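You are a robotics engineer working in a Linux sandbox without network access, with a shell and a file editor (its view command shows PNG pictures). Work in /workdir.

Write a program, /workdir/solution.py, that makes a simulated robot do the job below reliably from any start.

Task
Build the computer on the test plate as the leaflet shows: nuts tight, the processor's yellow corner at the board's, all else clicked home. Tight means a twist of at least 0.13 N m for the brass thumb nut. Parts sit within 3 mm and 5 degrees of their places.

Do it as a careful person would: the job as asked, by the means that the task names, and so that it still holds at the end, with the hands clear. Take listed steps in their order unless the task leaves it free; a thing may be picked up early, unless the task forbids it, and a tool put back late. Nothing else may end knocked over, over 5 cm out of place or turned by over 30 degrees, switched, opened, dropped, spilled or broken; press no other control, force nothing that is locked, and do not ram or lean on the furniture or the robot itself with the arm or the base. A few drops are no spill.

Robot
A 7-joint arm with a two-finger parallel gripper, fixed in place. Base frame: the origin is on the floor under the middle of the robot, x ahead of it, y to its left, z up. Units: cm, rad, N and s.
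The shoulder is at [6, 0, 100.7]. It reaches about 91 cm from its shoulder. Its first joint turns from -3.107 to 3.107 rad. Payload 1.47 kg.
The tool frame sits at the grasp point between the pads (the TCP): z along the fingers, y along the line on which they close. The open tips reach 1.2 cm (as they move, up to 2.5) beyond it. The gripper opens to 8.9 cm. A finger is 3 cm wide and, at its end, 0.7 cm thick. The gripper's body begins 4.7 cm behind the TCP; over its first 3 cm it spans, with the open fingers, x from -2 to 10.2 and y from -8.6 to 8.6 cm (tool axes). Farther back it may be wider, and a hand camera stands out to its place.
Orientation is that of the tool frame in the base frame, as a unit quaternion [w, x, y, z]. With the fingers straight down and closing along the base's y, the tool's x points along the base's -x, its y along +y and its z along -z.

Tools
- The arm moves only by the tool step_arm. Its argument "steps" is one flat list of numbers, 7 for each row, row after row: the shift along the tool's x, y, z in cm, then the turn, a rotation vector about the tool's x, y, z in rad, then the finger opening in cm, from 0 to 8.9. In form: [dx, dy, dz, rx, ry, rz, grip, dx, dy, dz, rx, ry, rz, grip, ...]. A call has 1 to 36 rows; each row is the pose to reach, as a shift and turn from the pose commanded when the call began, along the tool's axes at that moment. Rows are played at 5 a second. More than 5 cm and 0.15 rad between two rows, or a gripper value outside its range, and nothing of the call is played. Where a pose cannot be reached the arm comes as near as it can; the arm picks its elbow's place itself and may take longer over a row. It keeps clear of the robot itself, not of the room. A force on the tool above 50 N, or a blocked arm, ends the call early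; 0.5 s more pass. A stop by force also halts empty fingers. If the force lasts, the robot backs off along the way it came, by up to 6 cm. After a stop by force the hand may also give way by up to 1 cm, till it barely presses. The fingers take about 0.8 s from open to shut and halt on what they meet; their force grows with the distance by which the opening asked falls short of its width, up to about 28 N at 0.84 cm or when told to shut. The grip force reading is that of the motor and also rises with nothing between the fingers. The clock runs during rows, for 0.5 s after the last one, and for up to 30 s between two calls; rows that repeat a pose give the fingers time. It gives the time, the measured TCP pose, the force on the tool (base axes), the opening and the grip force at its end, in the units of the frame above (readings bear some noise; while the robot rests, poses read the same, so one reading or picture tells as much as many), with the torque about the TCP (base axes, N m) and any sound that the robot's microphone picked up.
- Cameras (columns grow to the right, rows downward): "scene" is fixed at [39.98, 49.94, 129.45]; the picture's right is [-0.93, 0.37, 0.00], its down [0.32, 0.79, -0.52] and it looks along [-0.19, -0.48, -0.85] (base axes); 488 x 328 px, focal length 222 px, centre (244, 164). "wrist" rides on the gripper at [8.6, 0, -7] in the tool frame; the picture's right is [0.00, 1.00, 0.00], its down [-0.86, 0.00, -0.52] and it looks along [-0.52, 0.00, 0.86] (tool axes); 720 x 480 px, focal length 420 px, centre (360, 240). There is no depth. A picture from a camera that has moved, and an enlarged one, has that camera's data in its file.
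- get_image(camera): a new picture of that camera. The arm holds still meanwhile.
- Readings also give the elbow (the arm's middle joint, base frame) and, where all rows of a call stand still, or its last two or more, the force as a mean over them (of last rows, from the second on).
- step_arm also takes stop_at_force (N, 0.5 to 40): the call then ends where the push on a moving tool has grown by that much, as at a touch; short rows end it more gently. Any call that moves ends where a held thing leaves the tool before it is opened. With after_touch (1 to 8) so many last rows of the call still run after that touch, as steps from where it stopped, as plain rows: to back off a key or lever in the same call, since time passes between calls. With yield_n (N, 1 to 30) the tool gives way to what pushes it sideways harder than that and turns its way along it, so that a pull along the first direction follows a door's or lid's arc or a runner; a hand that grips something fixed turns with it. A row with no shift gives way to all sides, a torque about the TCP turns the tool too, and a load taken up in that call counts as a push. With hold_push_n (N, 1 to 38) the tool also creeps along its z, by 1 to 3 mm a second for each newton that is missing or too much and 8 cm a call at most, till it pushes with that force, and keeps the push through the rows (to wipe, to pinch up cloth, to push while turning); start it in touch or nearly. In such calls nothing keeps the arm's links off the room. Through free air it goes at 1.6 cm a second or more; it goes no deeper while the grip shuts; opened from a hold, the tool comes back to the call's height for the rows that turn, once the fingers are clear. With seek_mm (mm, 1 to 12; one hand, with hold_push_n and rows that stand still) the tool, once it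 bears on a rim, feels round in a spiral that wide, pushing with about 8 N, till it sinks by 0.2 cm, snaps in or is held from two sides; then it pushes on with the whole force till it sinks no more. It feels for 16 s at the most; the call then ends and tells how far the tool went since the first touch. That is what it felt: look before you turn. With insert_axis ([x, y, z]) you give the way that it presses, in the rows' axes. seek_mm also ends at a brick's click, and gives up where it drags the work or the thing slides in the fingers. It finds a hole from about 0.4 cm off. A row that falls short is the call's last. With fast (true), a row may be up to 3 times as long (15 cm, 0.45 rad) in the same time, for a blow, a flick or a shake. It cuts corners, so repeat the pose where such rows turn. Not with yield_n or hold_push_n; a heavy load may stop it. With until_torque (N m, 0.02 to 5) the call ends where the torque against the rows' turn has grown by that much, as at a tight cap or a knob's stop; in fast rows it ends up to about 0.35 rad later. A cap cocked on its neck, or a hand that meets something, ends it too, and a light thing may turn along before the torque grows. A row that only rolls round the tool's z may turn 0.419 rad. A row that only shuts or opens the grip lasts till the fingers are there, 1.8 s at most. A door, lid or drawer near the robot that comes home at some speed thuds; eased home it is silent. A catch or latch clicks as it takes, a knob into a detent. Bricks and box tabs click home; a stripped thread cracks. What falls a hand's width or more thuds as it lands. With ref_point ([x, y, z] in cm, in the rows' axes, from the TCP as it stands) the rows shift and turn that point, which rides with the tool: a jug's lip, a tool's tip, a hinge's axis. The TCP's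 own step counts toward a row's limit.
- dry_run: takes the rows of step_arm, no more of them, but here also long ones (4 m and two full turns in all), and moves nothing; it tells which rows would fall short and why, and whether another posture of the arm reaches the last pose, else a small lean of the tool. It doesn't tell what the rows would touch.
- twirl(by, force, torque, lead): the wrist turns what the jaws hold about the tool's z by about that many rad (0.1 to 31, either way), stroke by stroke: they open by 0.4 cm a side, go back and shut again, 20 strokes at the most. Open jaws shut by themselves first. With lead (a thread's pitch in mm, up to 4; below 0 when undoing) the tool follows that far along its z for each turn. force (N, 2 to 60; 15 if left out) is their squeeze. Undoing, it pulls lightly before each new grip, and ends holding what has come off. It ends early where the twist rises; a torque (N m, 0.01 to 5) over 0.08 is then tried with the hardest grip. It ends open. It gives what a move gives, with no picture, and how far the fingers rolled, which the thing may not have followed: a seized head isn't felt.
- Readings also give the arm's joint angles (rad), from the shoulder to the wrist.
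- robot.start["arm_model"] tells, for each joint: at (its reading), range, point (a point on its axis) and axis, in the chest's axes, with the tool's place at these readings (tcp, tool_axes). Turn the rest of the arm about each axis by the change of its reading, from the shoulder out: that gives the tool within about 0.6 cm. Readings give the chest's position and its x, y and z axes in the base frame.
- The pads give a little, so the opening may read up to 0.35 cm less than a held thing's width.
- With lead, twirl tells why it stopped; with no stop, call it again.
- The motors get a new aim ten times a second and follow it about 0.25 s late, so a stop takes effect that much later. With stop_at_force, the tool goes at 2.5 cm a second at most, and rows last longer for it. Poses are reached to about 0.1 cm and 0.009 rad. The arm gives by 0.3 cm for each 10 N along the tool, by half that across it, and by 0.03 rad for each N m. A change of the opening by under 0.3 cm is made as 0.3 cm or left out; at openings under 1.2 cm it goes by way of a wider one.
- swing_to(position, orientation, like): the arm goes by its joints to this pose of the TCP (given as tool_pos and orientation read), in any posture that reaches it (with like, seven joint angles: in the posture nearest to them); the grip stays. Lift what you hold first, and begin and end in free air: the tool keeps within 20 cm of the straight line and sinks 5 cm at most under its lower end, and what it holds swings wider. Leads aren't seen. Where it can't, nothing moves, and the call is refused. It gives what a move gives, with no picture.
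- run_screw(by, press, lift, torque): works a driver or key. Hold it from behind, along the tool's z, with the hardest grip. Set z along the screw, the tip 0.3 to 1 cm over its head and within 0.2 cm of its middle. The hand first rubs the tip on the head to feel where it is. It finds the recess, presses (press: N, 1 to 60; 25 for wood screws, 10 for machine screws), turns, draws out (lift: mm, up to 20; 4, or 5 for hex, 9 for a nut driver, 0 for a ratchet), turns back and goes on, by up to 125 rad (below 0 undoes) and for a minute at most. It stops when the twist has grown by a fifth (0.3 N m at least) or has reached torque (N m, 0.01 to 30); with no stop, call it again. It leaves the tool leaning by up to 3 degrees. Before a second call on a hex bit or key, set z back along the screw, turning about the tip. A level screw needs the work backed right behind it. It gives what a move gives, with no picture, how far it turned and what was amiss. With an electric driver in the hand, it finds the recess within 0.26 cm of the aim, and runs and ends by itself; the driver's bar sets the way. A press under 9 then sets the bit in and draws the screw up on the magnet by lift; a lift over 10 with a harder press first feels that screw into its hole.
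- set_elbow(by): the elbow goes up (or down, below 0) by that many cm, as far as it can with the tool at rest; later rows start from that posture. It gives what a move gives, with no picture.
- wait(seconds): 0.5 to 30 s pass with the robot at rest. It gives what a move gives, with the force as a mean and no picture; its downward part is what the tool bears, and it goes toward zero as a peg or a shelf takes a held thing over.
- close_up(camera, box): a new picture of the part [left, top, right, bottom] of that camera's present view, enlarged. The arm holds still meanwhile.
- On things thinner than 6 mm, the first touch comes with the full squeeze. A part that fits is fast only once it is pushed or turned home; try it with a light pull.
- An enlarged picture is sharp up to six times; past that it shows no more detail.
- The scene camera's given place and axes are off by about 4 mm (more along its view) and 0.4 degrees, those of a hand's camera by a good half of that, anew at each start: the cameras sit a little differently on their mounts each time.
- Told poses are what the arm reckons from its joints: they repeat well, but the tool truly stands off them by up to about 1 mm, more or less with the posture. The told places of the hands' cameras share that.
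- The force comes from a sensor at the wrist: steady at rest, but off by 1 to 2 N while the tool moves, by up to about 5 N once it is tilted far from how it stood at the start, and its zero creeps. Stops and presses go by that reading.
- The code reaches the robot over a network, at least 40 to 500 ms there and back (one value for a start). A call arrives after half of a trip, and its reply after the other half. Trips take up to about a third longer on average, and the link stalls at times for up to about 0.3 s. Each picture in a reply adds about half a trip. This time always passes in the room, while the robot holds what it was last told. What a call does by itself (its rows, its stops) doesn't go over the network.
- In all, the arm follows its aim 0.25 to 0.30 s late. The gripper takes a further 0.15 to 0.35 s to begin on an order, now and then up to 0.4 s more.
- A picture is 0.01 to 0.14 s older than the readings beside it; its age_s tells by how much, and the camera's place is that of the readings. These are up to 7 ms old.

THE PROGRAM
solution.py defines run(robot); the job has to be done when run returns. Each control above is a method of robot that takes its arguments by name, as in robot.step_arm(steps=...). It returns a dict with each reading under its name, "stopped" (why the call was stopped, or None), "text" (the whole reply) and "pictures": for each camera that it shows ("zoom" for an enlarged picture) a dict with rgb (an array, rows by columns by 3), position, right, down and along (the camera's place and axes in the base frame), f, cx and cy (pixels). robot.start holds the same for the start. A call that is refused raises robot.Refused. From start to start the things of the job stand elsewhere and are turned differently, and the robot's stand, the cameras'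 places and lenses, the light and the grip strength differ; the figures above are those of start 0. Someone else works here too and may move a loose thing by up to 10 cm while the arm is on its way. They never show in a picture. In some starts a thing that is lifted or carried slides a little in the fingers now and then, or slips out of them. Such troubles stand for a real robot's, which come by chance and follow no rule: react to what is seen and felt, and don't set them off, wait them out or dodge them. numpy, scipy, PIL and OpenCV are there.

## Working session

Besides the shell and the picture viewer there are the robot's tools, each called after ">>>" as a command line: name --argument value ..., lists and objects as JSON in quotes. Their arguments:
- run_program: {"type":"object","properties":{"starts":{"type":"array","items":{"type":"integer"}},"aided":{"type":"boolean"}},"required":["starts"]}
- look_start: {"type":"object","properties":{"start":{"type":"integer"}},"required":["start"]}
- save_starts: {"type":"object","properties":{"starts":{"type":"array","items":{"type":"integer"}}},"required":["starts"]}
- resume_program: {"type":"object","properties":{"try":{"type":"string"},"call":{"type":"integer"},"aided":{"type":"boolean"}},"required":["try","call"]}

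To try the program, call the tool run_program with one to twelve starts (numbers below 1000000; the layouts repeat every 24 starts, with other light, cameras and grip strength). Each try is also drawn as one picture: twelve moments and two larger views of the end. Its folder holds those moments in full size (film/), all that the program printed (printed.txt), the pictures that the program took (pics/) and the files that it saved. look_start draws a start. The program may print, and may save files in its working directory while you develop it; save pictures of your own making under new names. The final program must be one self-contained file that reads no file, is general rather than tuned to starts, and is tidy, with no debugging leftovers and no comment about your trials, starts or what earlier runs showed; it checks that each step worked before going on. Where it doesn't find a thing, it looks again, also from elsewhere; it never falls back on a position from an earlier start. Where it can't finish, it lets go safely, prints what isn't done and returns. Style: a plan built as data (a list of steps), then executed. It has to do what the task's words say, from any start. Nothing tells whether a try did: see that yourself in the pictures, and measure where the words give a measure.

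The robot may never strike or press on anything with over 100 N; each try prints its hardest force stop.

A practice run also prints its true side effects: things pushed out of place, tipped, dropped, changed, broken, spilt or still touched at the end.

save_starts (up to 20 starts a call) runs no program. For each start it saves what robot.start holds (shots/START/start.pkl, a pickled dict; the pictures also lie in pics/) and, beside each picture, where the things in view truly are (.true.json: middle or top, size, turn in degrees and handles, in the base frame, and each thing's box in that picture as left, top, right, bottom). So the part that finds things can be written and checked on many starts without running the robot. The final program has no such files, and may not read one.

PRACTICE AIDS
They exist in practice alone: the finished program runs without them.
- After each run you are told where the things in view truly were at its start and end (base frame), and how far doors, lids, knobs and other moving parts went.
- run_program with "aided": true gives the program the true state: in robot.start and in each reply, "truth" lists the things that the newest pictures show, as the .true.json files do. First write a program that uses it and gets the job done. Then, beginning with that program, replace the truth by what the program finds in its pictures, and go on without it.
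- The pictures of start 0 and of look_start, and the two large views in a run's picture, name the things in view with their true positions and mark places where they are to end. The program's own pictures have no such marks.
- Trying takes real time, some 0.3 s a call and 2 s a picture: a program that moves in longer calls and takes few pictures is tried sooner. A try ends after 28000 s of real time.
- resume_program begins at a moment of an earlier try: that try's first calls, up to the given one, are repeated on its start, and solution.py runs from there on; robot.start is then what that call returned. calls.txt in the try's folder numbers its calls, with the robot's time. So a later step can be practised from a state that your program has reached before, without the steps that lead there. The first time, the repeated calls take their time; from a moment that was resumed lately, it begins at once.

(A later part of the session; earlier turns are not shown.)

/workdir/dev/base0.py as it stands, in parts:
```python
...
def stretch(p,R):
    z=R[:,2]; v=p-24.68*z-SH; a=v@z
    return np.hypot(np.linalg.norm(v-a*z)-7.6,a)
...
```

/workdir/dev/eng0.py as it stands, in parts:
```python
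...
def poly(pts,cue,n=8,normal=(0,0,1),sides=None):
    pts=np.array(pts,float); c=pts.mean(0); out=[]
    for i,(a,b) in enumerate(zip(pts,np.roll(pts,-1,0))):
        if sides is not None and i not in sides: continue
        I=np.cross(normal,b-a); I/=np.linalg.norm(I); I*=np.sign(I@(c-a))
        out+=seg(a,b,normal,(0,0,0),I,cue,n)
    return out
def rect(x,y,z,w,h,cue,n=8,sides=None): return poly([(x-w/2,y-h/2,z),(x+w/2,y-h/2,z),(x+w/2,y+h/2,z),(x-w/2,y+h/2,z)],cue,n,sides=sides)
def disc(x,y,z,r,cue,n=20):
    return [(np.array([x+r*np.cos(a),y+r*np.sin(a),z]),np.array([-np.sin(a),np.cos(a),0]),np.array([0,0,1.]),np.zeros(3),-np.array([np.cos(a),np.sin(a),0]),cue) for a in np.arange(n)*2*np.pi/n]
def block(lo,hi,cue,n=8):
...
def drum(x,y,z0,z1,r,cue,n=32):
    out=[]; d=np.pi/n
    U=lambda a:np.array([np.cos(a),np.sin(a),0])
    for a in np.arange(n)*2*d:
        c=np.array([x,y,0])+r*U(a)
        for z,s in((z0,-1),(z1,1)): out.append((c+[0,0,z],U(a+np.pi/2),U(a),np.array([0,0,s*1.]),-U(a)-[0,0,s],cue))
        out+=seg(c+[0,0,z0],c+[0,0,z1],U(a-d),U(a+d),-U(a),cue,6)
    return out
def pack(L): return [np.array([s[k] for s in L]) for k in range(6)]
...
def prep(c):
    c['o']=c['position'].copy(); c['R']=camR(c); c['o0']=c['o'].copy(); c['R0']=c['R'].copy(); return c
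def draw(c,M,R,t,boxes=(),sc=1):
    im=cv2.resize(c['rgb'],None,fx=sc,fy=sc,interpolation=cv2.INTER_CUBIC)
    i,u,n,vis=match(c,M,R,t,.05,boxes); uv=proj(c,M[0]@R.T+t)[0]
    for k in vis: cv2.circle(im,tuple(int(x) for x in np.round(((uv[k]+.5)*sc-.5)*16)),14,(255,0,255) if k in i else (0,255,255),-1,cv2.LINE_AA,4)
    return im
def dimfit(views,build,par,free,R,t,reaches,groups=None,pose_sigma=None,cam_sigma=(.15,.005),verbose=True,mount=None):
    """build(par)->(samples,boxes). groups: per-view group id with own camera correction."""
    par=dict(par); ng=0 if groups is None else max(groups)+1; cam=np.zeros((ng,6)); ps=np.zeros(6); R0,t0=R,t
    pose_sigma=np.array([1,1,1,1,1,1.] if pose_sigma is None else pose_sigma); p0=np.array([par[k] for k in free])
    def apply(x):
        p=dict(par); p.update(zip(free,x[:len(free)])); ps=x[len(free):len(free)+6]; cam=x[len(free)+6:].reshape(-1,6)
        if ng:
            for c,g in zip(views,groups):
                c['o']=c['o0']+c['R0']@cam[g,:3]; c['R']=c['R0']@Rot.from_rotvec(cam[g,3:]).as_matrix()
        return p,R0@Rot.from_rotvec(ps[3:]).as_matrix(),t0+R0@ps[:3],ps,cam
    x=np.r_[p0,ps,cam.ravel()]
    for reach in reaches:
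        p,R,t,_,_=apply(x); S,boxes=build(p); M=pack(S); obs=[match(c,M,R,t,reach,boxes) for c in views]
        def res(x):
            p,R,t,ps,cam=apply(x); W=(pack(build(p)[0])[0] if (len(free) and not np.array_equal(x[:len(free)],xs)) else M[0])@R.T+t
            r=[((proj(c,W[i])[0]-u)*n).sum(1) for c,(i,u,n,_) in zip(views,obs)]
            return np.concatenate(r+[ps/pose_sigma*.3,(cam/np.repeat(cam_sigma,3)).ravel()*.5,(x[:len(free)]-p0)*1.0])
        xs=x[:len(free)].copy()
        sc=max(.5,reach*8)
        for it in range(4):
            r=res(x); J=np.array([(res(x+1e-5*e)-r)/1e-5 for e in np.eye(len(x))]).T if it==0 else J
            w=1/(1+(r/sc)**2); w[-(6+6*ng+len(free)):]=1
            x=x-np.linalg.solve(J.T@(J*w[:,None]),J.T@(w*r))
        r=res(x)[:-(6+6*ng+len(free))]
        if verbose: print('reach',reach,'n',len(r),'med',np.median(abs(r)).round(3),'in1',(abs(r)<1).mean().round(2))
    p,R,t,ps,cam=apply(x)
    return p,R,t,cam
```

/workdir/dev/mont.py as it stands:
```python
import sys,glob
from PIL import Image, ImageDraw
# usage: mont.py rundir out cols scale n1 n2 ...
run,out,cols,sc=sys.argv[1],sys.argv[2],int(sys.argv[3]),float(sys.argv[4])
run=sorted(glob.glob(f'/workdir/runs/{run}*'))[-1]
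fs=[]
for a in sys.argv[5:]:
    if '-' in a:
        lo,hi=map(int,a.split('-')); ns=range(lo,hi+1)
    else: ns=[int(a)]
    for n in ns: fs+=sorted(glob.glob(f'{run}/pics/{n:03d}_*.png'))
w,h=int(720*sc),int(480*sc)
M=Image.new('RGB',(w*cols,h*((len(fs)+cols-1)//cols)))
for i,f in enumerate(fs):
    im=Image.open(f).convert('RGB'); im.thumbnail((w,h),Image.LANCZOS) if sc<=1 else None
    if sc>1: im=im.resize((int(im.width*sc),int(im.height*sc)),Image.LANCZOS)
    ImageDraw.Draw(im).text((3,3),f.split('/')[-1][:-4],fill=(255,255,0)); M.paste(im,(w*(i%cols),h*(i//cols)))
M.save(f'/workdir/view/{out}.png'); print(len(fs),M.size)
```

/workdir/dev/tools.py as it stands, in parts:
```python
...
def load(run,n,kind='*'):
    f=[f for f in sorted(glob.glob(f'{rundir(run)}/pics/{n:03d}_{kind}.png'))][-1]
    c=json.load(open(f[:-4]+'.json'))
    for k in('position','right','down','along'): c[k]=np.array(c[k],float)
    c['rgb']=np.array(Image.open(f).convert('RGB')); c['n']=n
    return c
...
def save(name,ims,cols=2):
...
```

View /workdir/view/a.png

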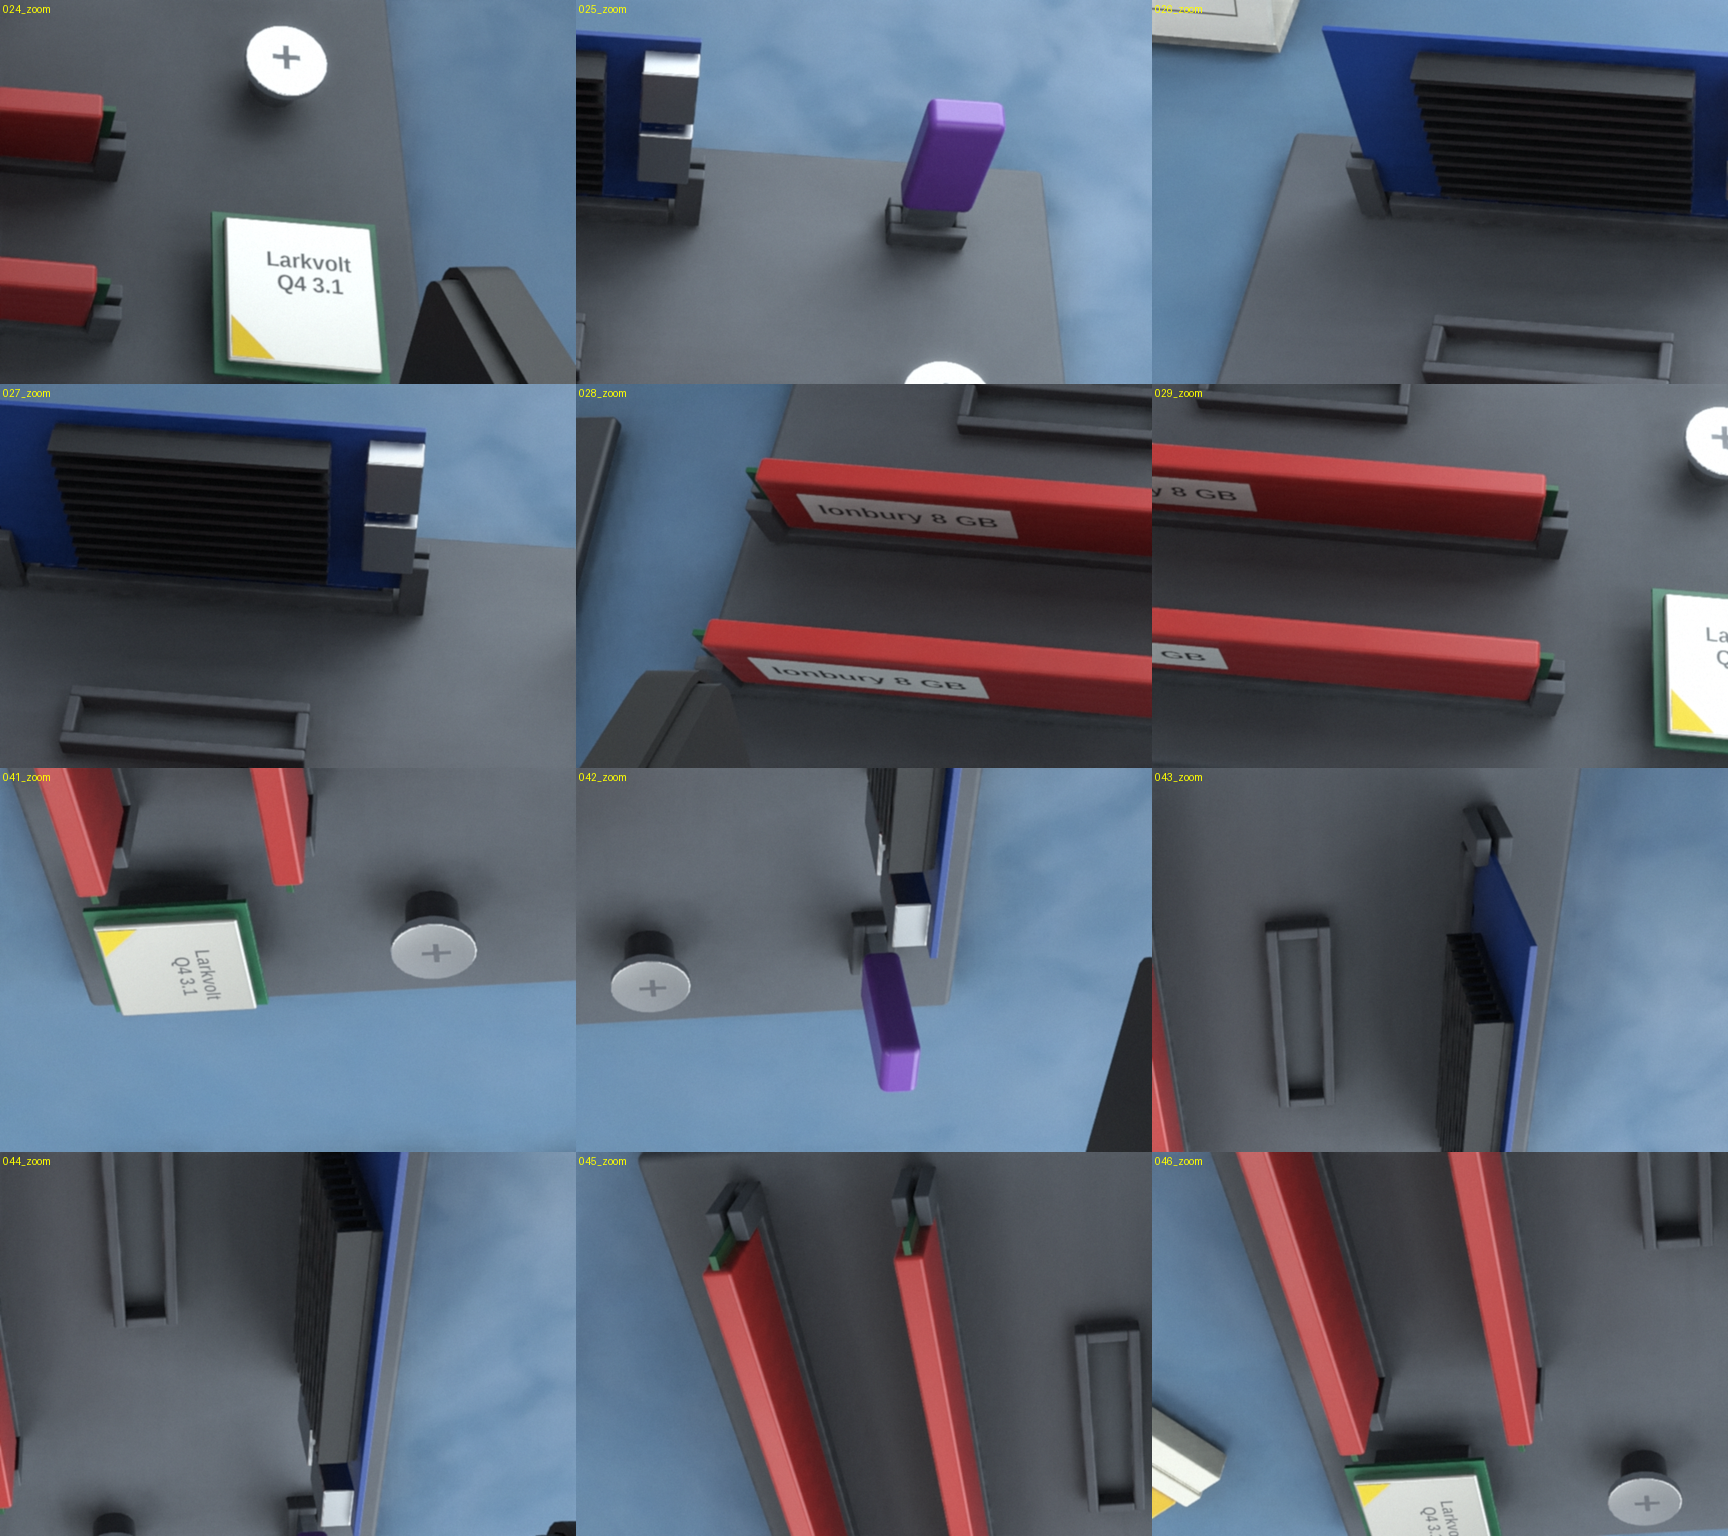

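```bash
cd /workdir/dev && python3 - <<'EOF'
import re
s=open('eng0.py').read()
s=s.replace("cam=np.zeros((ng,6));","cam=np.zeros((ng+1 if ng else 0,6));")
s=s.replace("c['o']=c['o0']+c['R0']@cam[g,:3]; c['R']=c['R0']@Rot.from_rotvec(cam[g,3:]).as_matrix()","k=cam[g]+cam[-1]+(0 if mount is None else mount); c['o']=c['o0']+c['R0']@k[:3]; c['R']=c['R0']@Rot.from_rotvec(k[3:]).as_matrix()")
s=s.replace("(cam/np.repeat(cam_sigma,3)).ravel()*.5","(cam[:-1]/np.repeat(cam_sigma,3)).ravel()*2,(cam[-1:]/np.repeat([.3,.005] if mount is None else [1e-4,1e-5],3)).ravel()*2")
s=s.replace("6+6*ng+len(free)","6+cam.size+len(free)").replace("cam_sigma=(.15,.005)","cam_sigma=(.04,.001)")
open('eng0.py','w').write(s)
EOF
cat > fitholder.py <<'EOF'
from eng0 import *
import pickle
run='008_start10'
heads=[14,23,31,40,48,58]
C=[prep(load(run,h+k)) for h in heads for k in range(7)]; G=[i for i,h in enumerate(heads) for k in range(7)]
H=np.array([59.9,3.4,74.8]); Rh=Rot.from_euler('z',-95,degrees=True).as_matrix()
par=dict(hw=22,hh=17,rx=-3.2,ry1=-6.2,ry2=-2.2,rl=12.7,rw=.6,rz=3.2,rz0=.7,px=7.8,py=-5.5,pw=3.8,pz0=1,pz1=1.15,lw=3.3,lz=1.4,kx=7.8,ky=.5,kz=1.32,kr=1,
 dx=7.8,dy=6.2,dw=1.7,dh=.9,dz0=1.2,dz1=4.2,gx=-3.2,gy=6.2,gl=10,gw=.16,gz=5.8,ta=1.5,ts=1.)
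def build(p):
    globals().update(p); S=block((-hw/2,-hh/2,-.8),(hw/2,hh/2,0),'yellow',20); B=[]
    def solid(lo,hi,cue,n=8): B.append((lo,hi)); return block(lo,hi,cue,n)
    B.append(((-11,-8.5,-.8),(11,8.5,0)))
    for y in(ry1,ry2): S+=solid((rx-rl/2,y-rw/2,rz0),(rx+rl/2,y+rw/2,rz),'red',14)
    S+=solid((px-pw/2,py-pw/2,pz0),(px+pw/2,py+pw/2,pz1),'green')
    S+=solid((px-lw/2,py-lw/2,pz1),(px+lw/2,py+lw/2,lz),'purple')
    S+=poly([(px-ta,py-ta,lz),(px-ta+ts,py-ta,lz),(px-ta,py-ta+ts,lz)],'yellow',4)
    S+=disc(kx,ky,kz,kr,'light')
    S+=solid((dx-dw/2,dy-dh/2,dz0),(dx+dw/2,dy+dh/2,dz1),'purple')
    S+=[s for s in solid((gx-gl/2,gy-gw/2,0),(gx+gl/2,gy+gw/2,gz),'blue',14) if s[0][2]>1.9]
    B.append(((-6.2,5.3,1),(.2,6.15,5.4)))
    return S,B
p,R,t,cam=dimfit(C,build,par,[],Rh,H,[.5,.3,.2],G,[1,1,1,.001,.001,1])
free=[k for k in par if k not in('hw',)]
p,R,t,cam=dimfit(C,build,par,free,R,t,[.3,.2,.15,.1,.07,.05],G,[1,1,1,.001,.001,1])
print({k:round(float(v),2) for k,v in p.items()}); print(t,Rot.from_matrix(R).as_euler('xyz',degrees=True)); print(cam*[1,1,1,57.3,57.3,57.3])
mount=cam[-1].copy(); pickle.dump(mount,open('mount10.pkl','wb'))
Z=[c for c in C if c['f']>500]; BX=build(p)[1][:-1]
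def go(name,bl,par,reaches=(.3,.2,.1,.06,.04)):
    def b(p):
        globals().update(p); r=bl(); return r if isinstance(r,tuple) else (r,BX)
    p,_,_,_=dimfit(Z,b,par,list(par),R,t,reaches,None,[1e-4]*6,verbose=False)
    print(name,{k:round(float(v),2) for k,v in p.items()}); return b(p)[0]
S=build(p)[0]
S+=go('gpu sink top',lambda:rect((x0+x1)/2,(y0+gy-.08)/2,z,x1-x0,gy-.08-y0,'yellow',sides=[1,3])+rect((x0+x1)/2,(y0+gy-.08)/2,z,x1-x0,gy-.08-y0,'light',sides=[0]),dict(x0=-6.2,x1=-.2,y0=5.3,z=5.3))
S+=go('gpu port',lambda:rect(x,y,z,w,h,'light'),dict(x=1.2,y=5.8,z=5.3,w=1.2,h=.65))
S+=go('pocket',lambda:rect(x,y,z,w,h,'any'),dict(x=-3.2,y=1.8,z=.5,w=5.7,h=1.6),(.1,.06,.04))
S+=go('label',lambda:poly([(x0,-2.5,z0),(x1,-2.5,z0),(x1,-2.5,z1),(x0,-2.5,z1)],'green',6,(0,-1,0)),dict(x0=-8.9,x1=-4.2,z0=1.3,z1=2.5))
M=pack(S)
save('a',[draw(C[k],M,R,t,BX) for k in(9,11,12,15)])
EOF
python3 fitholder.py
```

```text
reach 0.5 n 6843 med 0.977 in1 0.51
reach 0.3 n 6842 med 0.901 in1 0.55
reach 0.2 n 6807 med 0.87 in1 0.56
reach 0.3 n 6475 med 0.604 in1 0.71
reach 0.2 n 6767 med 0.5 in1 0.82
reach 0.15 n 6765 med 0.46 in1 0.82
reach 0.1 n 6710 med 0.441 in1 0.83
reach 0.07 n 6708 med 0.422 in1 0.83
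reach 0.05 n 6694 med 0.412 in1 0.82
{'hw': 22.0, 'hh': 16.98, 'rx': -3.22, 'ry1': -6.24, 'ry2': -2.21, 'rl': 12.77, 'rw': 0.61, 'rz': 3.2, 'rz0': 0.81, 'px': 7.85, 'py': -5.54, 'pw': 3.75, 'pz0': 1.02, 'pz1': 1.22, 'lw': 3.27, 'lz': 1.5, 'kx': 7.86, 'ky': 0.5, 'kz': 1.34, 'kr': 1.01, 'dx': 7.86, 'dy': 6.24, 'dw': 1.56, 'dh': 0.81, 'dz0': 1.31, 'dz1': 4.22, 'gx': -3.22, 'gy': 6.19, 'gl': 10.05, 'gw': 0.14, 'gz': 5.84, 'ta': 1.56, 'ts': 0.89}
[59.818  3.36  74.798] [ -0.153   0.059 -95.143]
[[ 0.001 -0.001  0.009  0.016  0.005 -0.007]
 [ 0.002  0.001 -0.025  0.031 -0.003  0.032]
 [-0.    -0.021  0.02  -0.032 -0.016  0.005]
 [ 0.006 -0.011 -0.006 -0.006 -0.013 -0.001]
 [ 0.007  0.012  0.003  0.011  0.018 -0.024]
 [-0.015  0.021 -0.001 -0.028  0.01  -0.004]
 [ 0.023  0.052 -0.021 -0.224  0.021  0.005]]
gpu sink top {'x0': -6.26, 'x1': -0.17, 'y0': 5.28, 'z': 5.44}
gpu port {'x': 1.22, 'y': 5.78, 'z': 5.51, 'w': 1.18, 'h': 0.67}
pocket {'x': -3.21, 'y': 1.82, 'z': 0.53, 'w': 5.72, 'h': 1.59}
label {'x0': -8.79, 'x1': -4.5, 'z0': 1.16, 'z1': 2.68}
```

View /workdir/view/a.png

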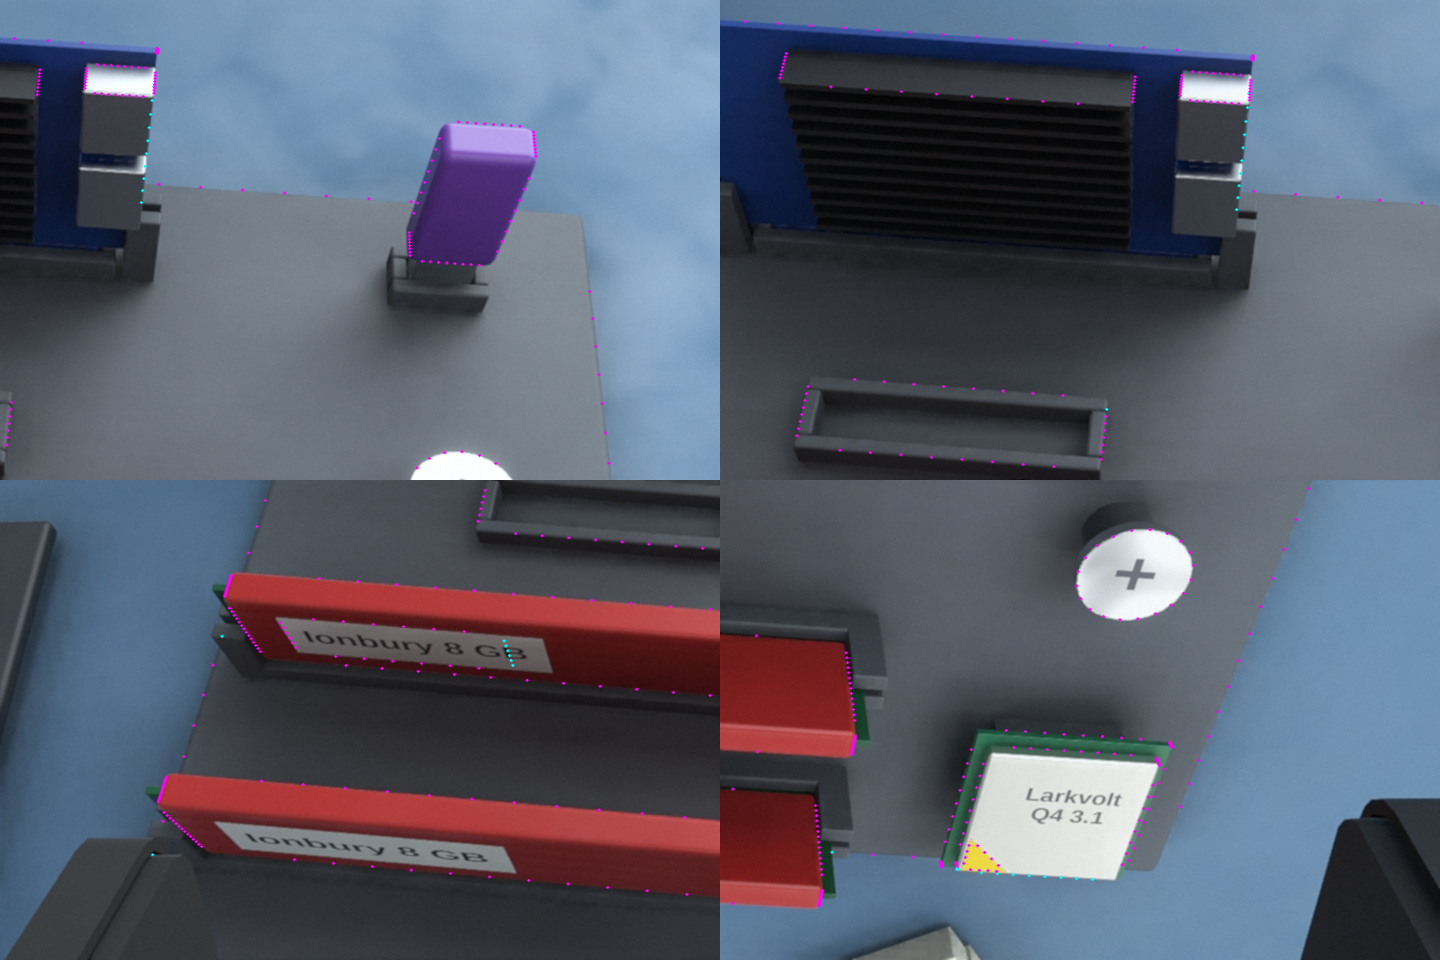

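```bash
cd /workdir/dev && cat > fitsmall.py <<'EOF'
from eng0 import *
import pickle
run='008_start10'; mount=pickle.load(open('mount10.pkl','rb')); 
def E(*a): return Rot.from_euler('ZYX',a,degrees=True).as_matrix()
out=[]
def go(name,heads,ks,bl,par,R,t,free,reaches=(.3,.2,.1,.06,.04),show=(0,),ps=[1,1,.03,.001,.001,1]):
    C=[prep(load(run,h+k)) for h in heads for k in ks]; G=[i for i,h in enumerate(heads) for k in ks]
    def b(p):
        globals().update(p); r=bl(); return r if isinstance(r,tuple) else (r,[])
    p,R,t,cam=dimfit(C,b,par,[],R,np.array(t),reaches[:2],G,ps,verbose=False,mount=mount)
    p,R,t,cam=dimfit(C,b,par,free or list(par),R,t,reaches,G,ps,verbose=False,mount=mount)
    print(name,{k:round(float(v),2) for k,v in p.items()},t,Rot.from_matrix(R).as_euler('ZYX',degrees=True)); S,B=b(p)
    for k in show: out.append(draw(C[k],pack(S),R,t,B))
hs=[66,73,79,86,93]
go('sink',hs,[1],lambda:(rect(0,0,z,w,w,'dark',12)+rect(0,0,z,wi,wi,'light',12)+[s for a in(-1,1) for s in block((min(a*2.8,a*ex),-eh/2,ez0),(max(a*2.8,a*ex),eh/2,ez),'dark',5)+disc(a*hx,0,ez,hr,'blue',8)],[((-2.8,-2.8,0),(2.8,2.8,2.7))]),
   dict(z=3,w=5.6,wi=5.1,ex=4.3,eh=1.4,ez0=0,ez=.3,hx=3.55,hr=.25),E(70,0,0),[36.5,8.9,74],None,show=(1,2))
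go('fan',hs,[2],lambda:block((-w/2,-w/2,0),(w/2,w/2,z),'yellow')+disc(0,0,hz,hr,'light')+[s for a in(-1,1) for b in(-1,1) for s in disc(a*q,b*q,z,qr,'dark',8)],dict(w=5,z=1.5,hz=1.5,hr=.8,q=2,qr=.17),E(-21,0,0),[35.6,-7.7,74],None,show=(1,))
def mod():
    Y=((-yt/2,-yl/2,z2),(yt/2,yl/2,z3)); F=((-ft/2,-fl/2,z1),(ft/2,fl/2,z2)); P=((-pt/2,-pl/2,0),(pt/2,pl/2,z1))
    return block(*Y,'yellow')+[s for s in block(*F,'red') if s[0][2]<z2-.01]+[s for s in block(*P,'red') if s[0][2]<z1-.01],[Y,F,P]
R=E(29,90,0)
for sg in(1,-1):
  R=E(29,90*sg,0)
  go('module',hs,[3],mod,dict(yt=1.2,yl=4.6,z3=3.6,z2=1.6,z1=1.,ft=1.2,fl=5.2,pt=.95,pl=5.),R,np.array([45.2,-1.4,74.6])-R@[0,0,1.8],['yt','yl','z2','z1','ft','fl','pt','pl'],show=(1,) if sg==1 else (),ps=[.03,1,1,1,.01,.01])
go('nut',hs,[4],lambda:(drum(0,0,z1,z2,r,'yellow')+[s for s in drum(0,0,0,z1,r0,'yellow') if s[0][2]<z1-.01],[((-.7,-.7,1.1),(.7,.7,2.1))]),dict(z1=1,z2=2.1,r=.92,r0=.65),np.eye(3),[46.9,11.2,74],None,show=(1,))
def plate():
    S=block((-w/2,-h/2,0),(w/2,h/2,z),'yellow',60)+rect(0,ly,z,lw,lh,'yellow',20)
    for a in(-9.5,9.5):
        for b in(-8.5,8.5): S+=[s for s in drum(a,b,z,z1,r1,'yellow',12) if s[0][2]>z+.01]+[s for s in drum(a,b,z1,z2-.15,r2,'yellow',12) if z1+.3<s[0][2]<z2-.2]+disc(a,b,z2,r3,'light',8)
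    return S
go('plate',[99,106,112,119],range(5),plate,dict(w=23,h=21,z=.8,ly=9,lw=12,lh=1.6,z1=2,r1=.43,z2=3,r2=.2,r3=.1),E(-89,0,0),[51.3,30,74],None,(.5,.3,.2,.1,.06,.04),show=(7,))
save('a',[cv2.resize(o,None,fx=.8,fy=.8,interpolation=cv2.INTER_AREA) for o in out],3)
EOF
python3 fitsmall.py
```

```text
sink {'z': 2.78, 'w': 5.7, 'wi': 5.0, 'ex': 4.32, 'eh': 1.37, 'ez0': -0.01, 'ez': 0.39, 'hx': 3.58, 'hr': 0.25} [36.393  8.864 74.001] [69.566  0.103  0.385]
fan {'w': 4.95, 'z': 1.45, 'hz': 1.38, 'hr': 0.84, 'q': 2.01, 'qr': 0.16} [35.427 -7.821 74.065] [-20.576   0.213  -0.034]
module {'yt': 0.97, 'yl': 5.03, 'z3': 3.6, 'z2': 1.84, 'z1': 0.12, 'ft': 1.1, 'fl': 4.66, 'pt': 1.15, 'pl': 4.62} [43.589 -2.33  74.612] [144.659  89.623 115.396]
module {'yt': 1.18, 'yl': 4.6, 'z3': 3.6, 'z2': 1.64, 'z1': 0.95, 'ft': 1.1, 'fl': 5.26, 'pt': 0.93, 'pl': 5.04} [46.73  -0.563 74.6  ] [-42.64  -89.577  72.037]
nut {'z1': 1.18, 'z2': 2.08, 'r': 0.93, 'r0': 0.63} [46.857 11.26  73.969] [17.717  0.091  0.029]
plate {'w': 22.88, 'h': 20.88, 'z': 0.68, 'ly': 9.41, 'lw': 12.03, 'lh': 1.59, 'z1': 1.98, 'r1': 0.43, 'z2': 2.88, 'r2': 0.35, 'r3': 0.1} [51.253 29.918 74.309] [-88.659  -0.038  -0.063]
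```

View /workdir/view/a.png

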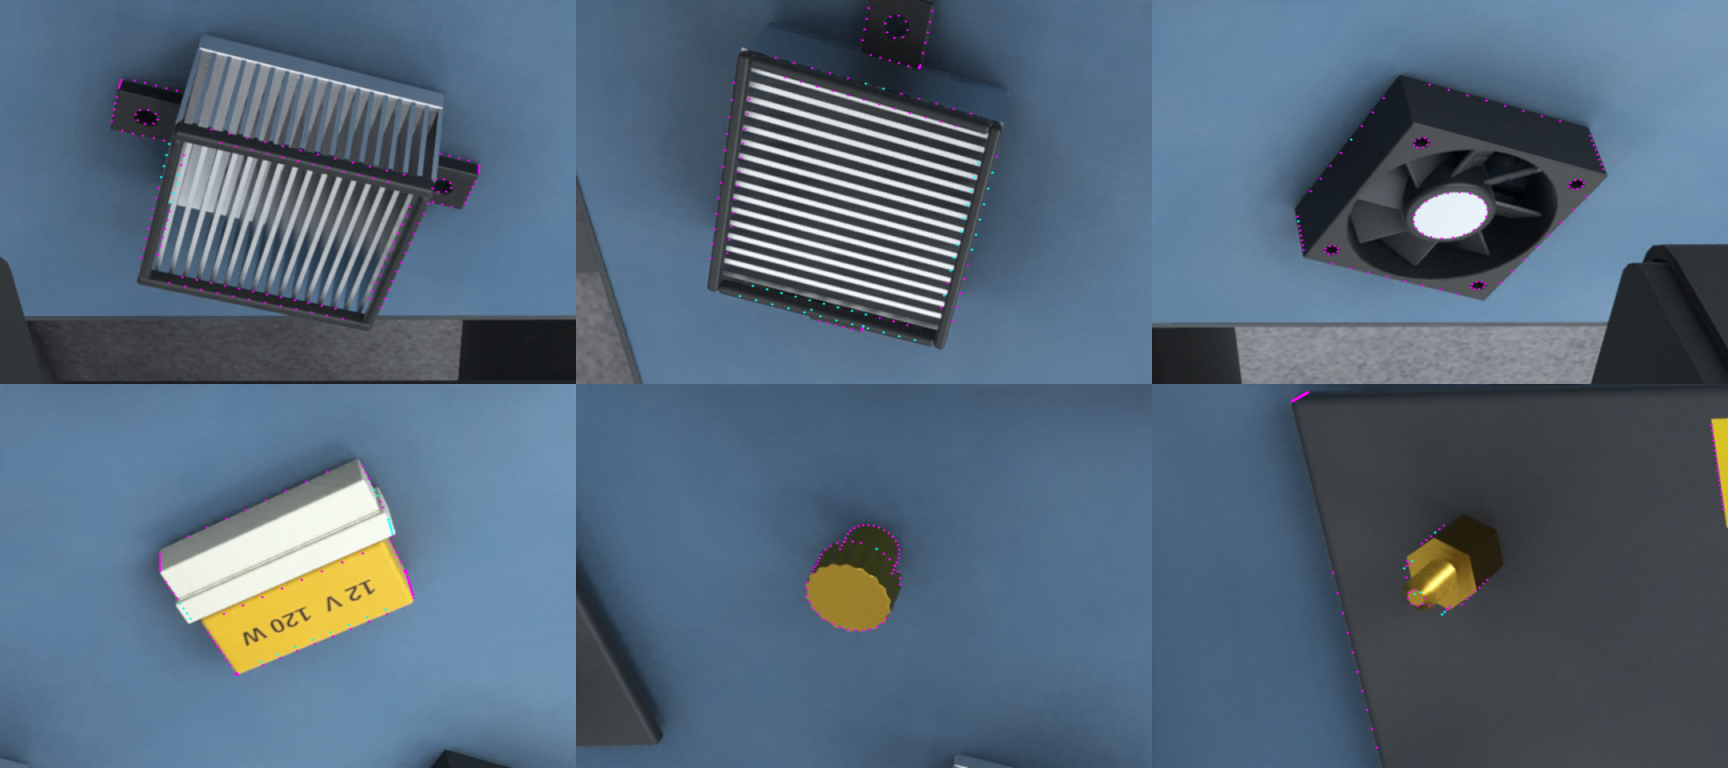

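```bash
cd /workdir
python3 dev/mont.py 008_start10 a 3 0.8 127 129 131 134 136; python3 - <<'EOF'
import pickle
from PIL import Image
M=Image.open('/workdir/view/a.png')
s=pickle.load(open('/workdir/shots/4/start.pkl','rb'))['pictures']['scene']['rgb']
M.paste(Image.fromarray(s[10:125,300:472]).resize((576,384),Image.LANCZOS),(1152,384)); M.save('/workdir/view/a.png')
EOF
```

```text
5 (1728, 768)
```

View /workdir/view/a.png

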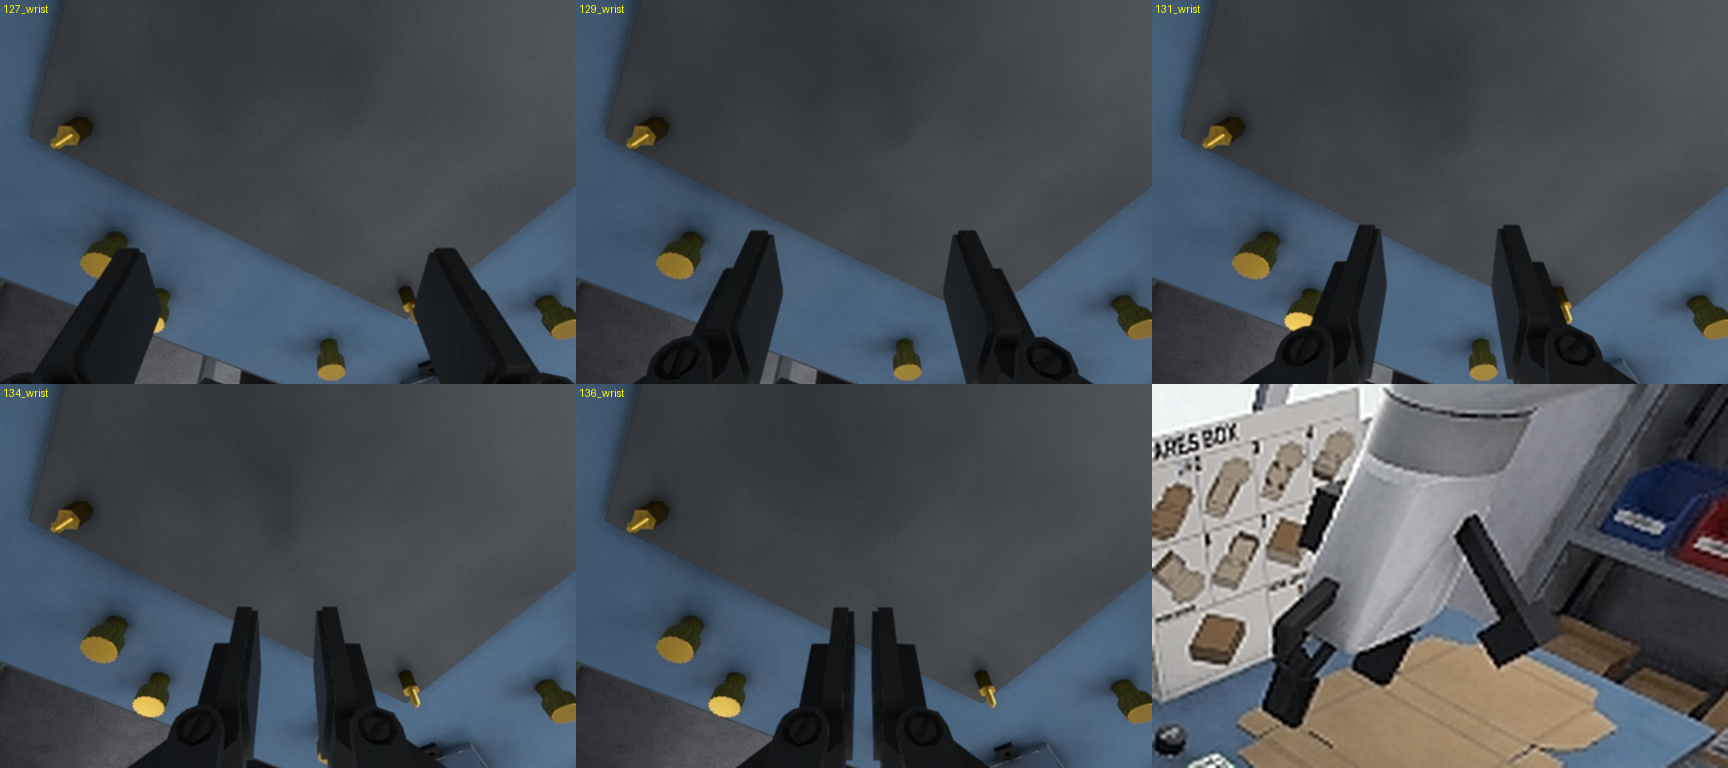

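```bash
cd /workdir/dev && python3 - <<'EOF'
import pickle,numpy as np
from tools import *
L=[]
for i in range(24):
    s=pickle.load(open(f'../shots/{i}/start.pkl','rb')); c=s['pictures']['wrist']; q=s['orientation']
    R=Rot.from_quat([*q[1:],q[0]]).as_matrix()
    L.append(np.r_[R.T@(c['position']-s['tool_pos']),R.T@c['along'],R.T@c['right'],s['pictures']['scene']['f']])
L=np.array(L); np.set_printoptions(precision=4); print(L.mean(0)); print(L.std(0))
EOF
```

```text
[  8.5666  -0.0059  -7.0294  -0.5173   0.0004   0.8558   0.0002   1.      -0.0004 211.0208]
[ 0.0515  0.053   0.0154  0.0009  0.0011  0.0005  0.0012  0.      0.0008 18.3234]
```

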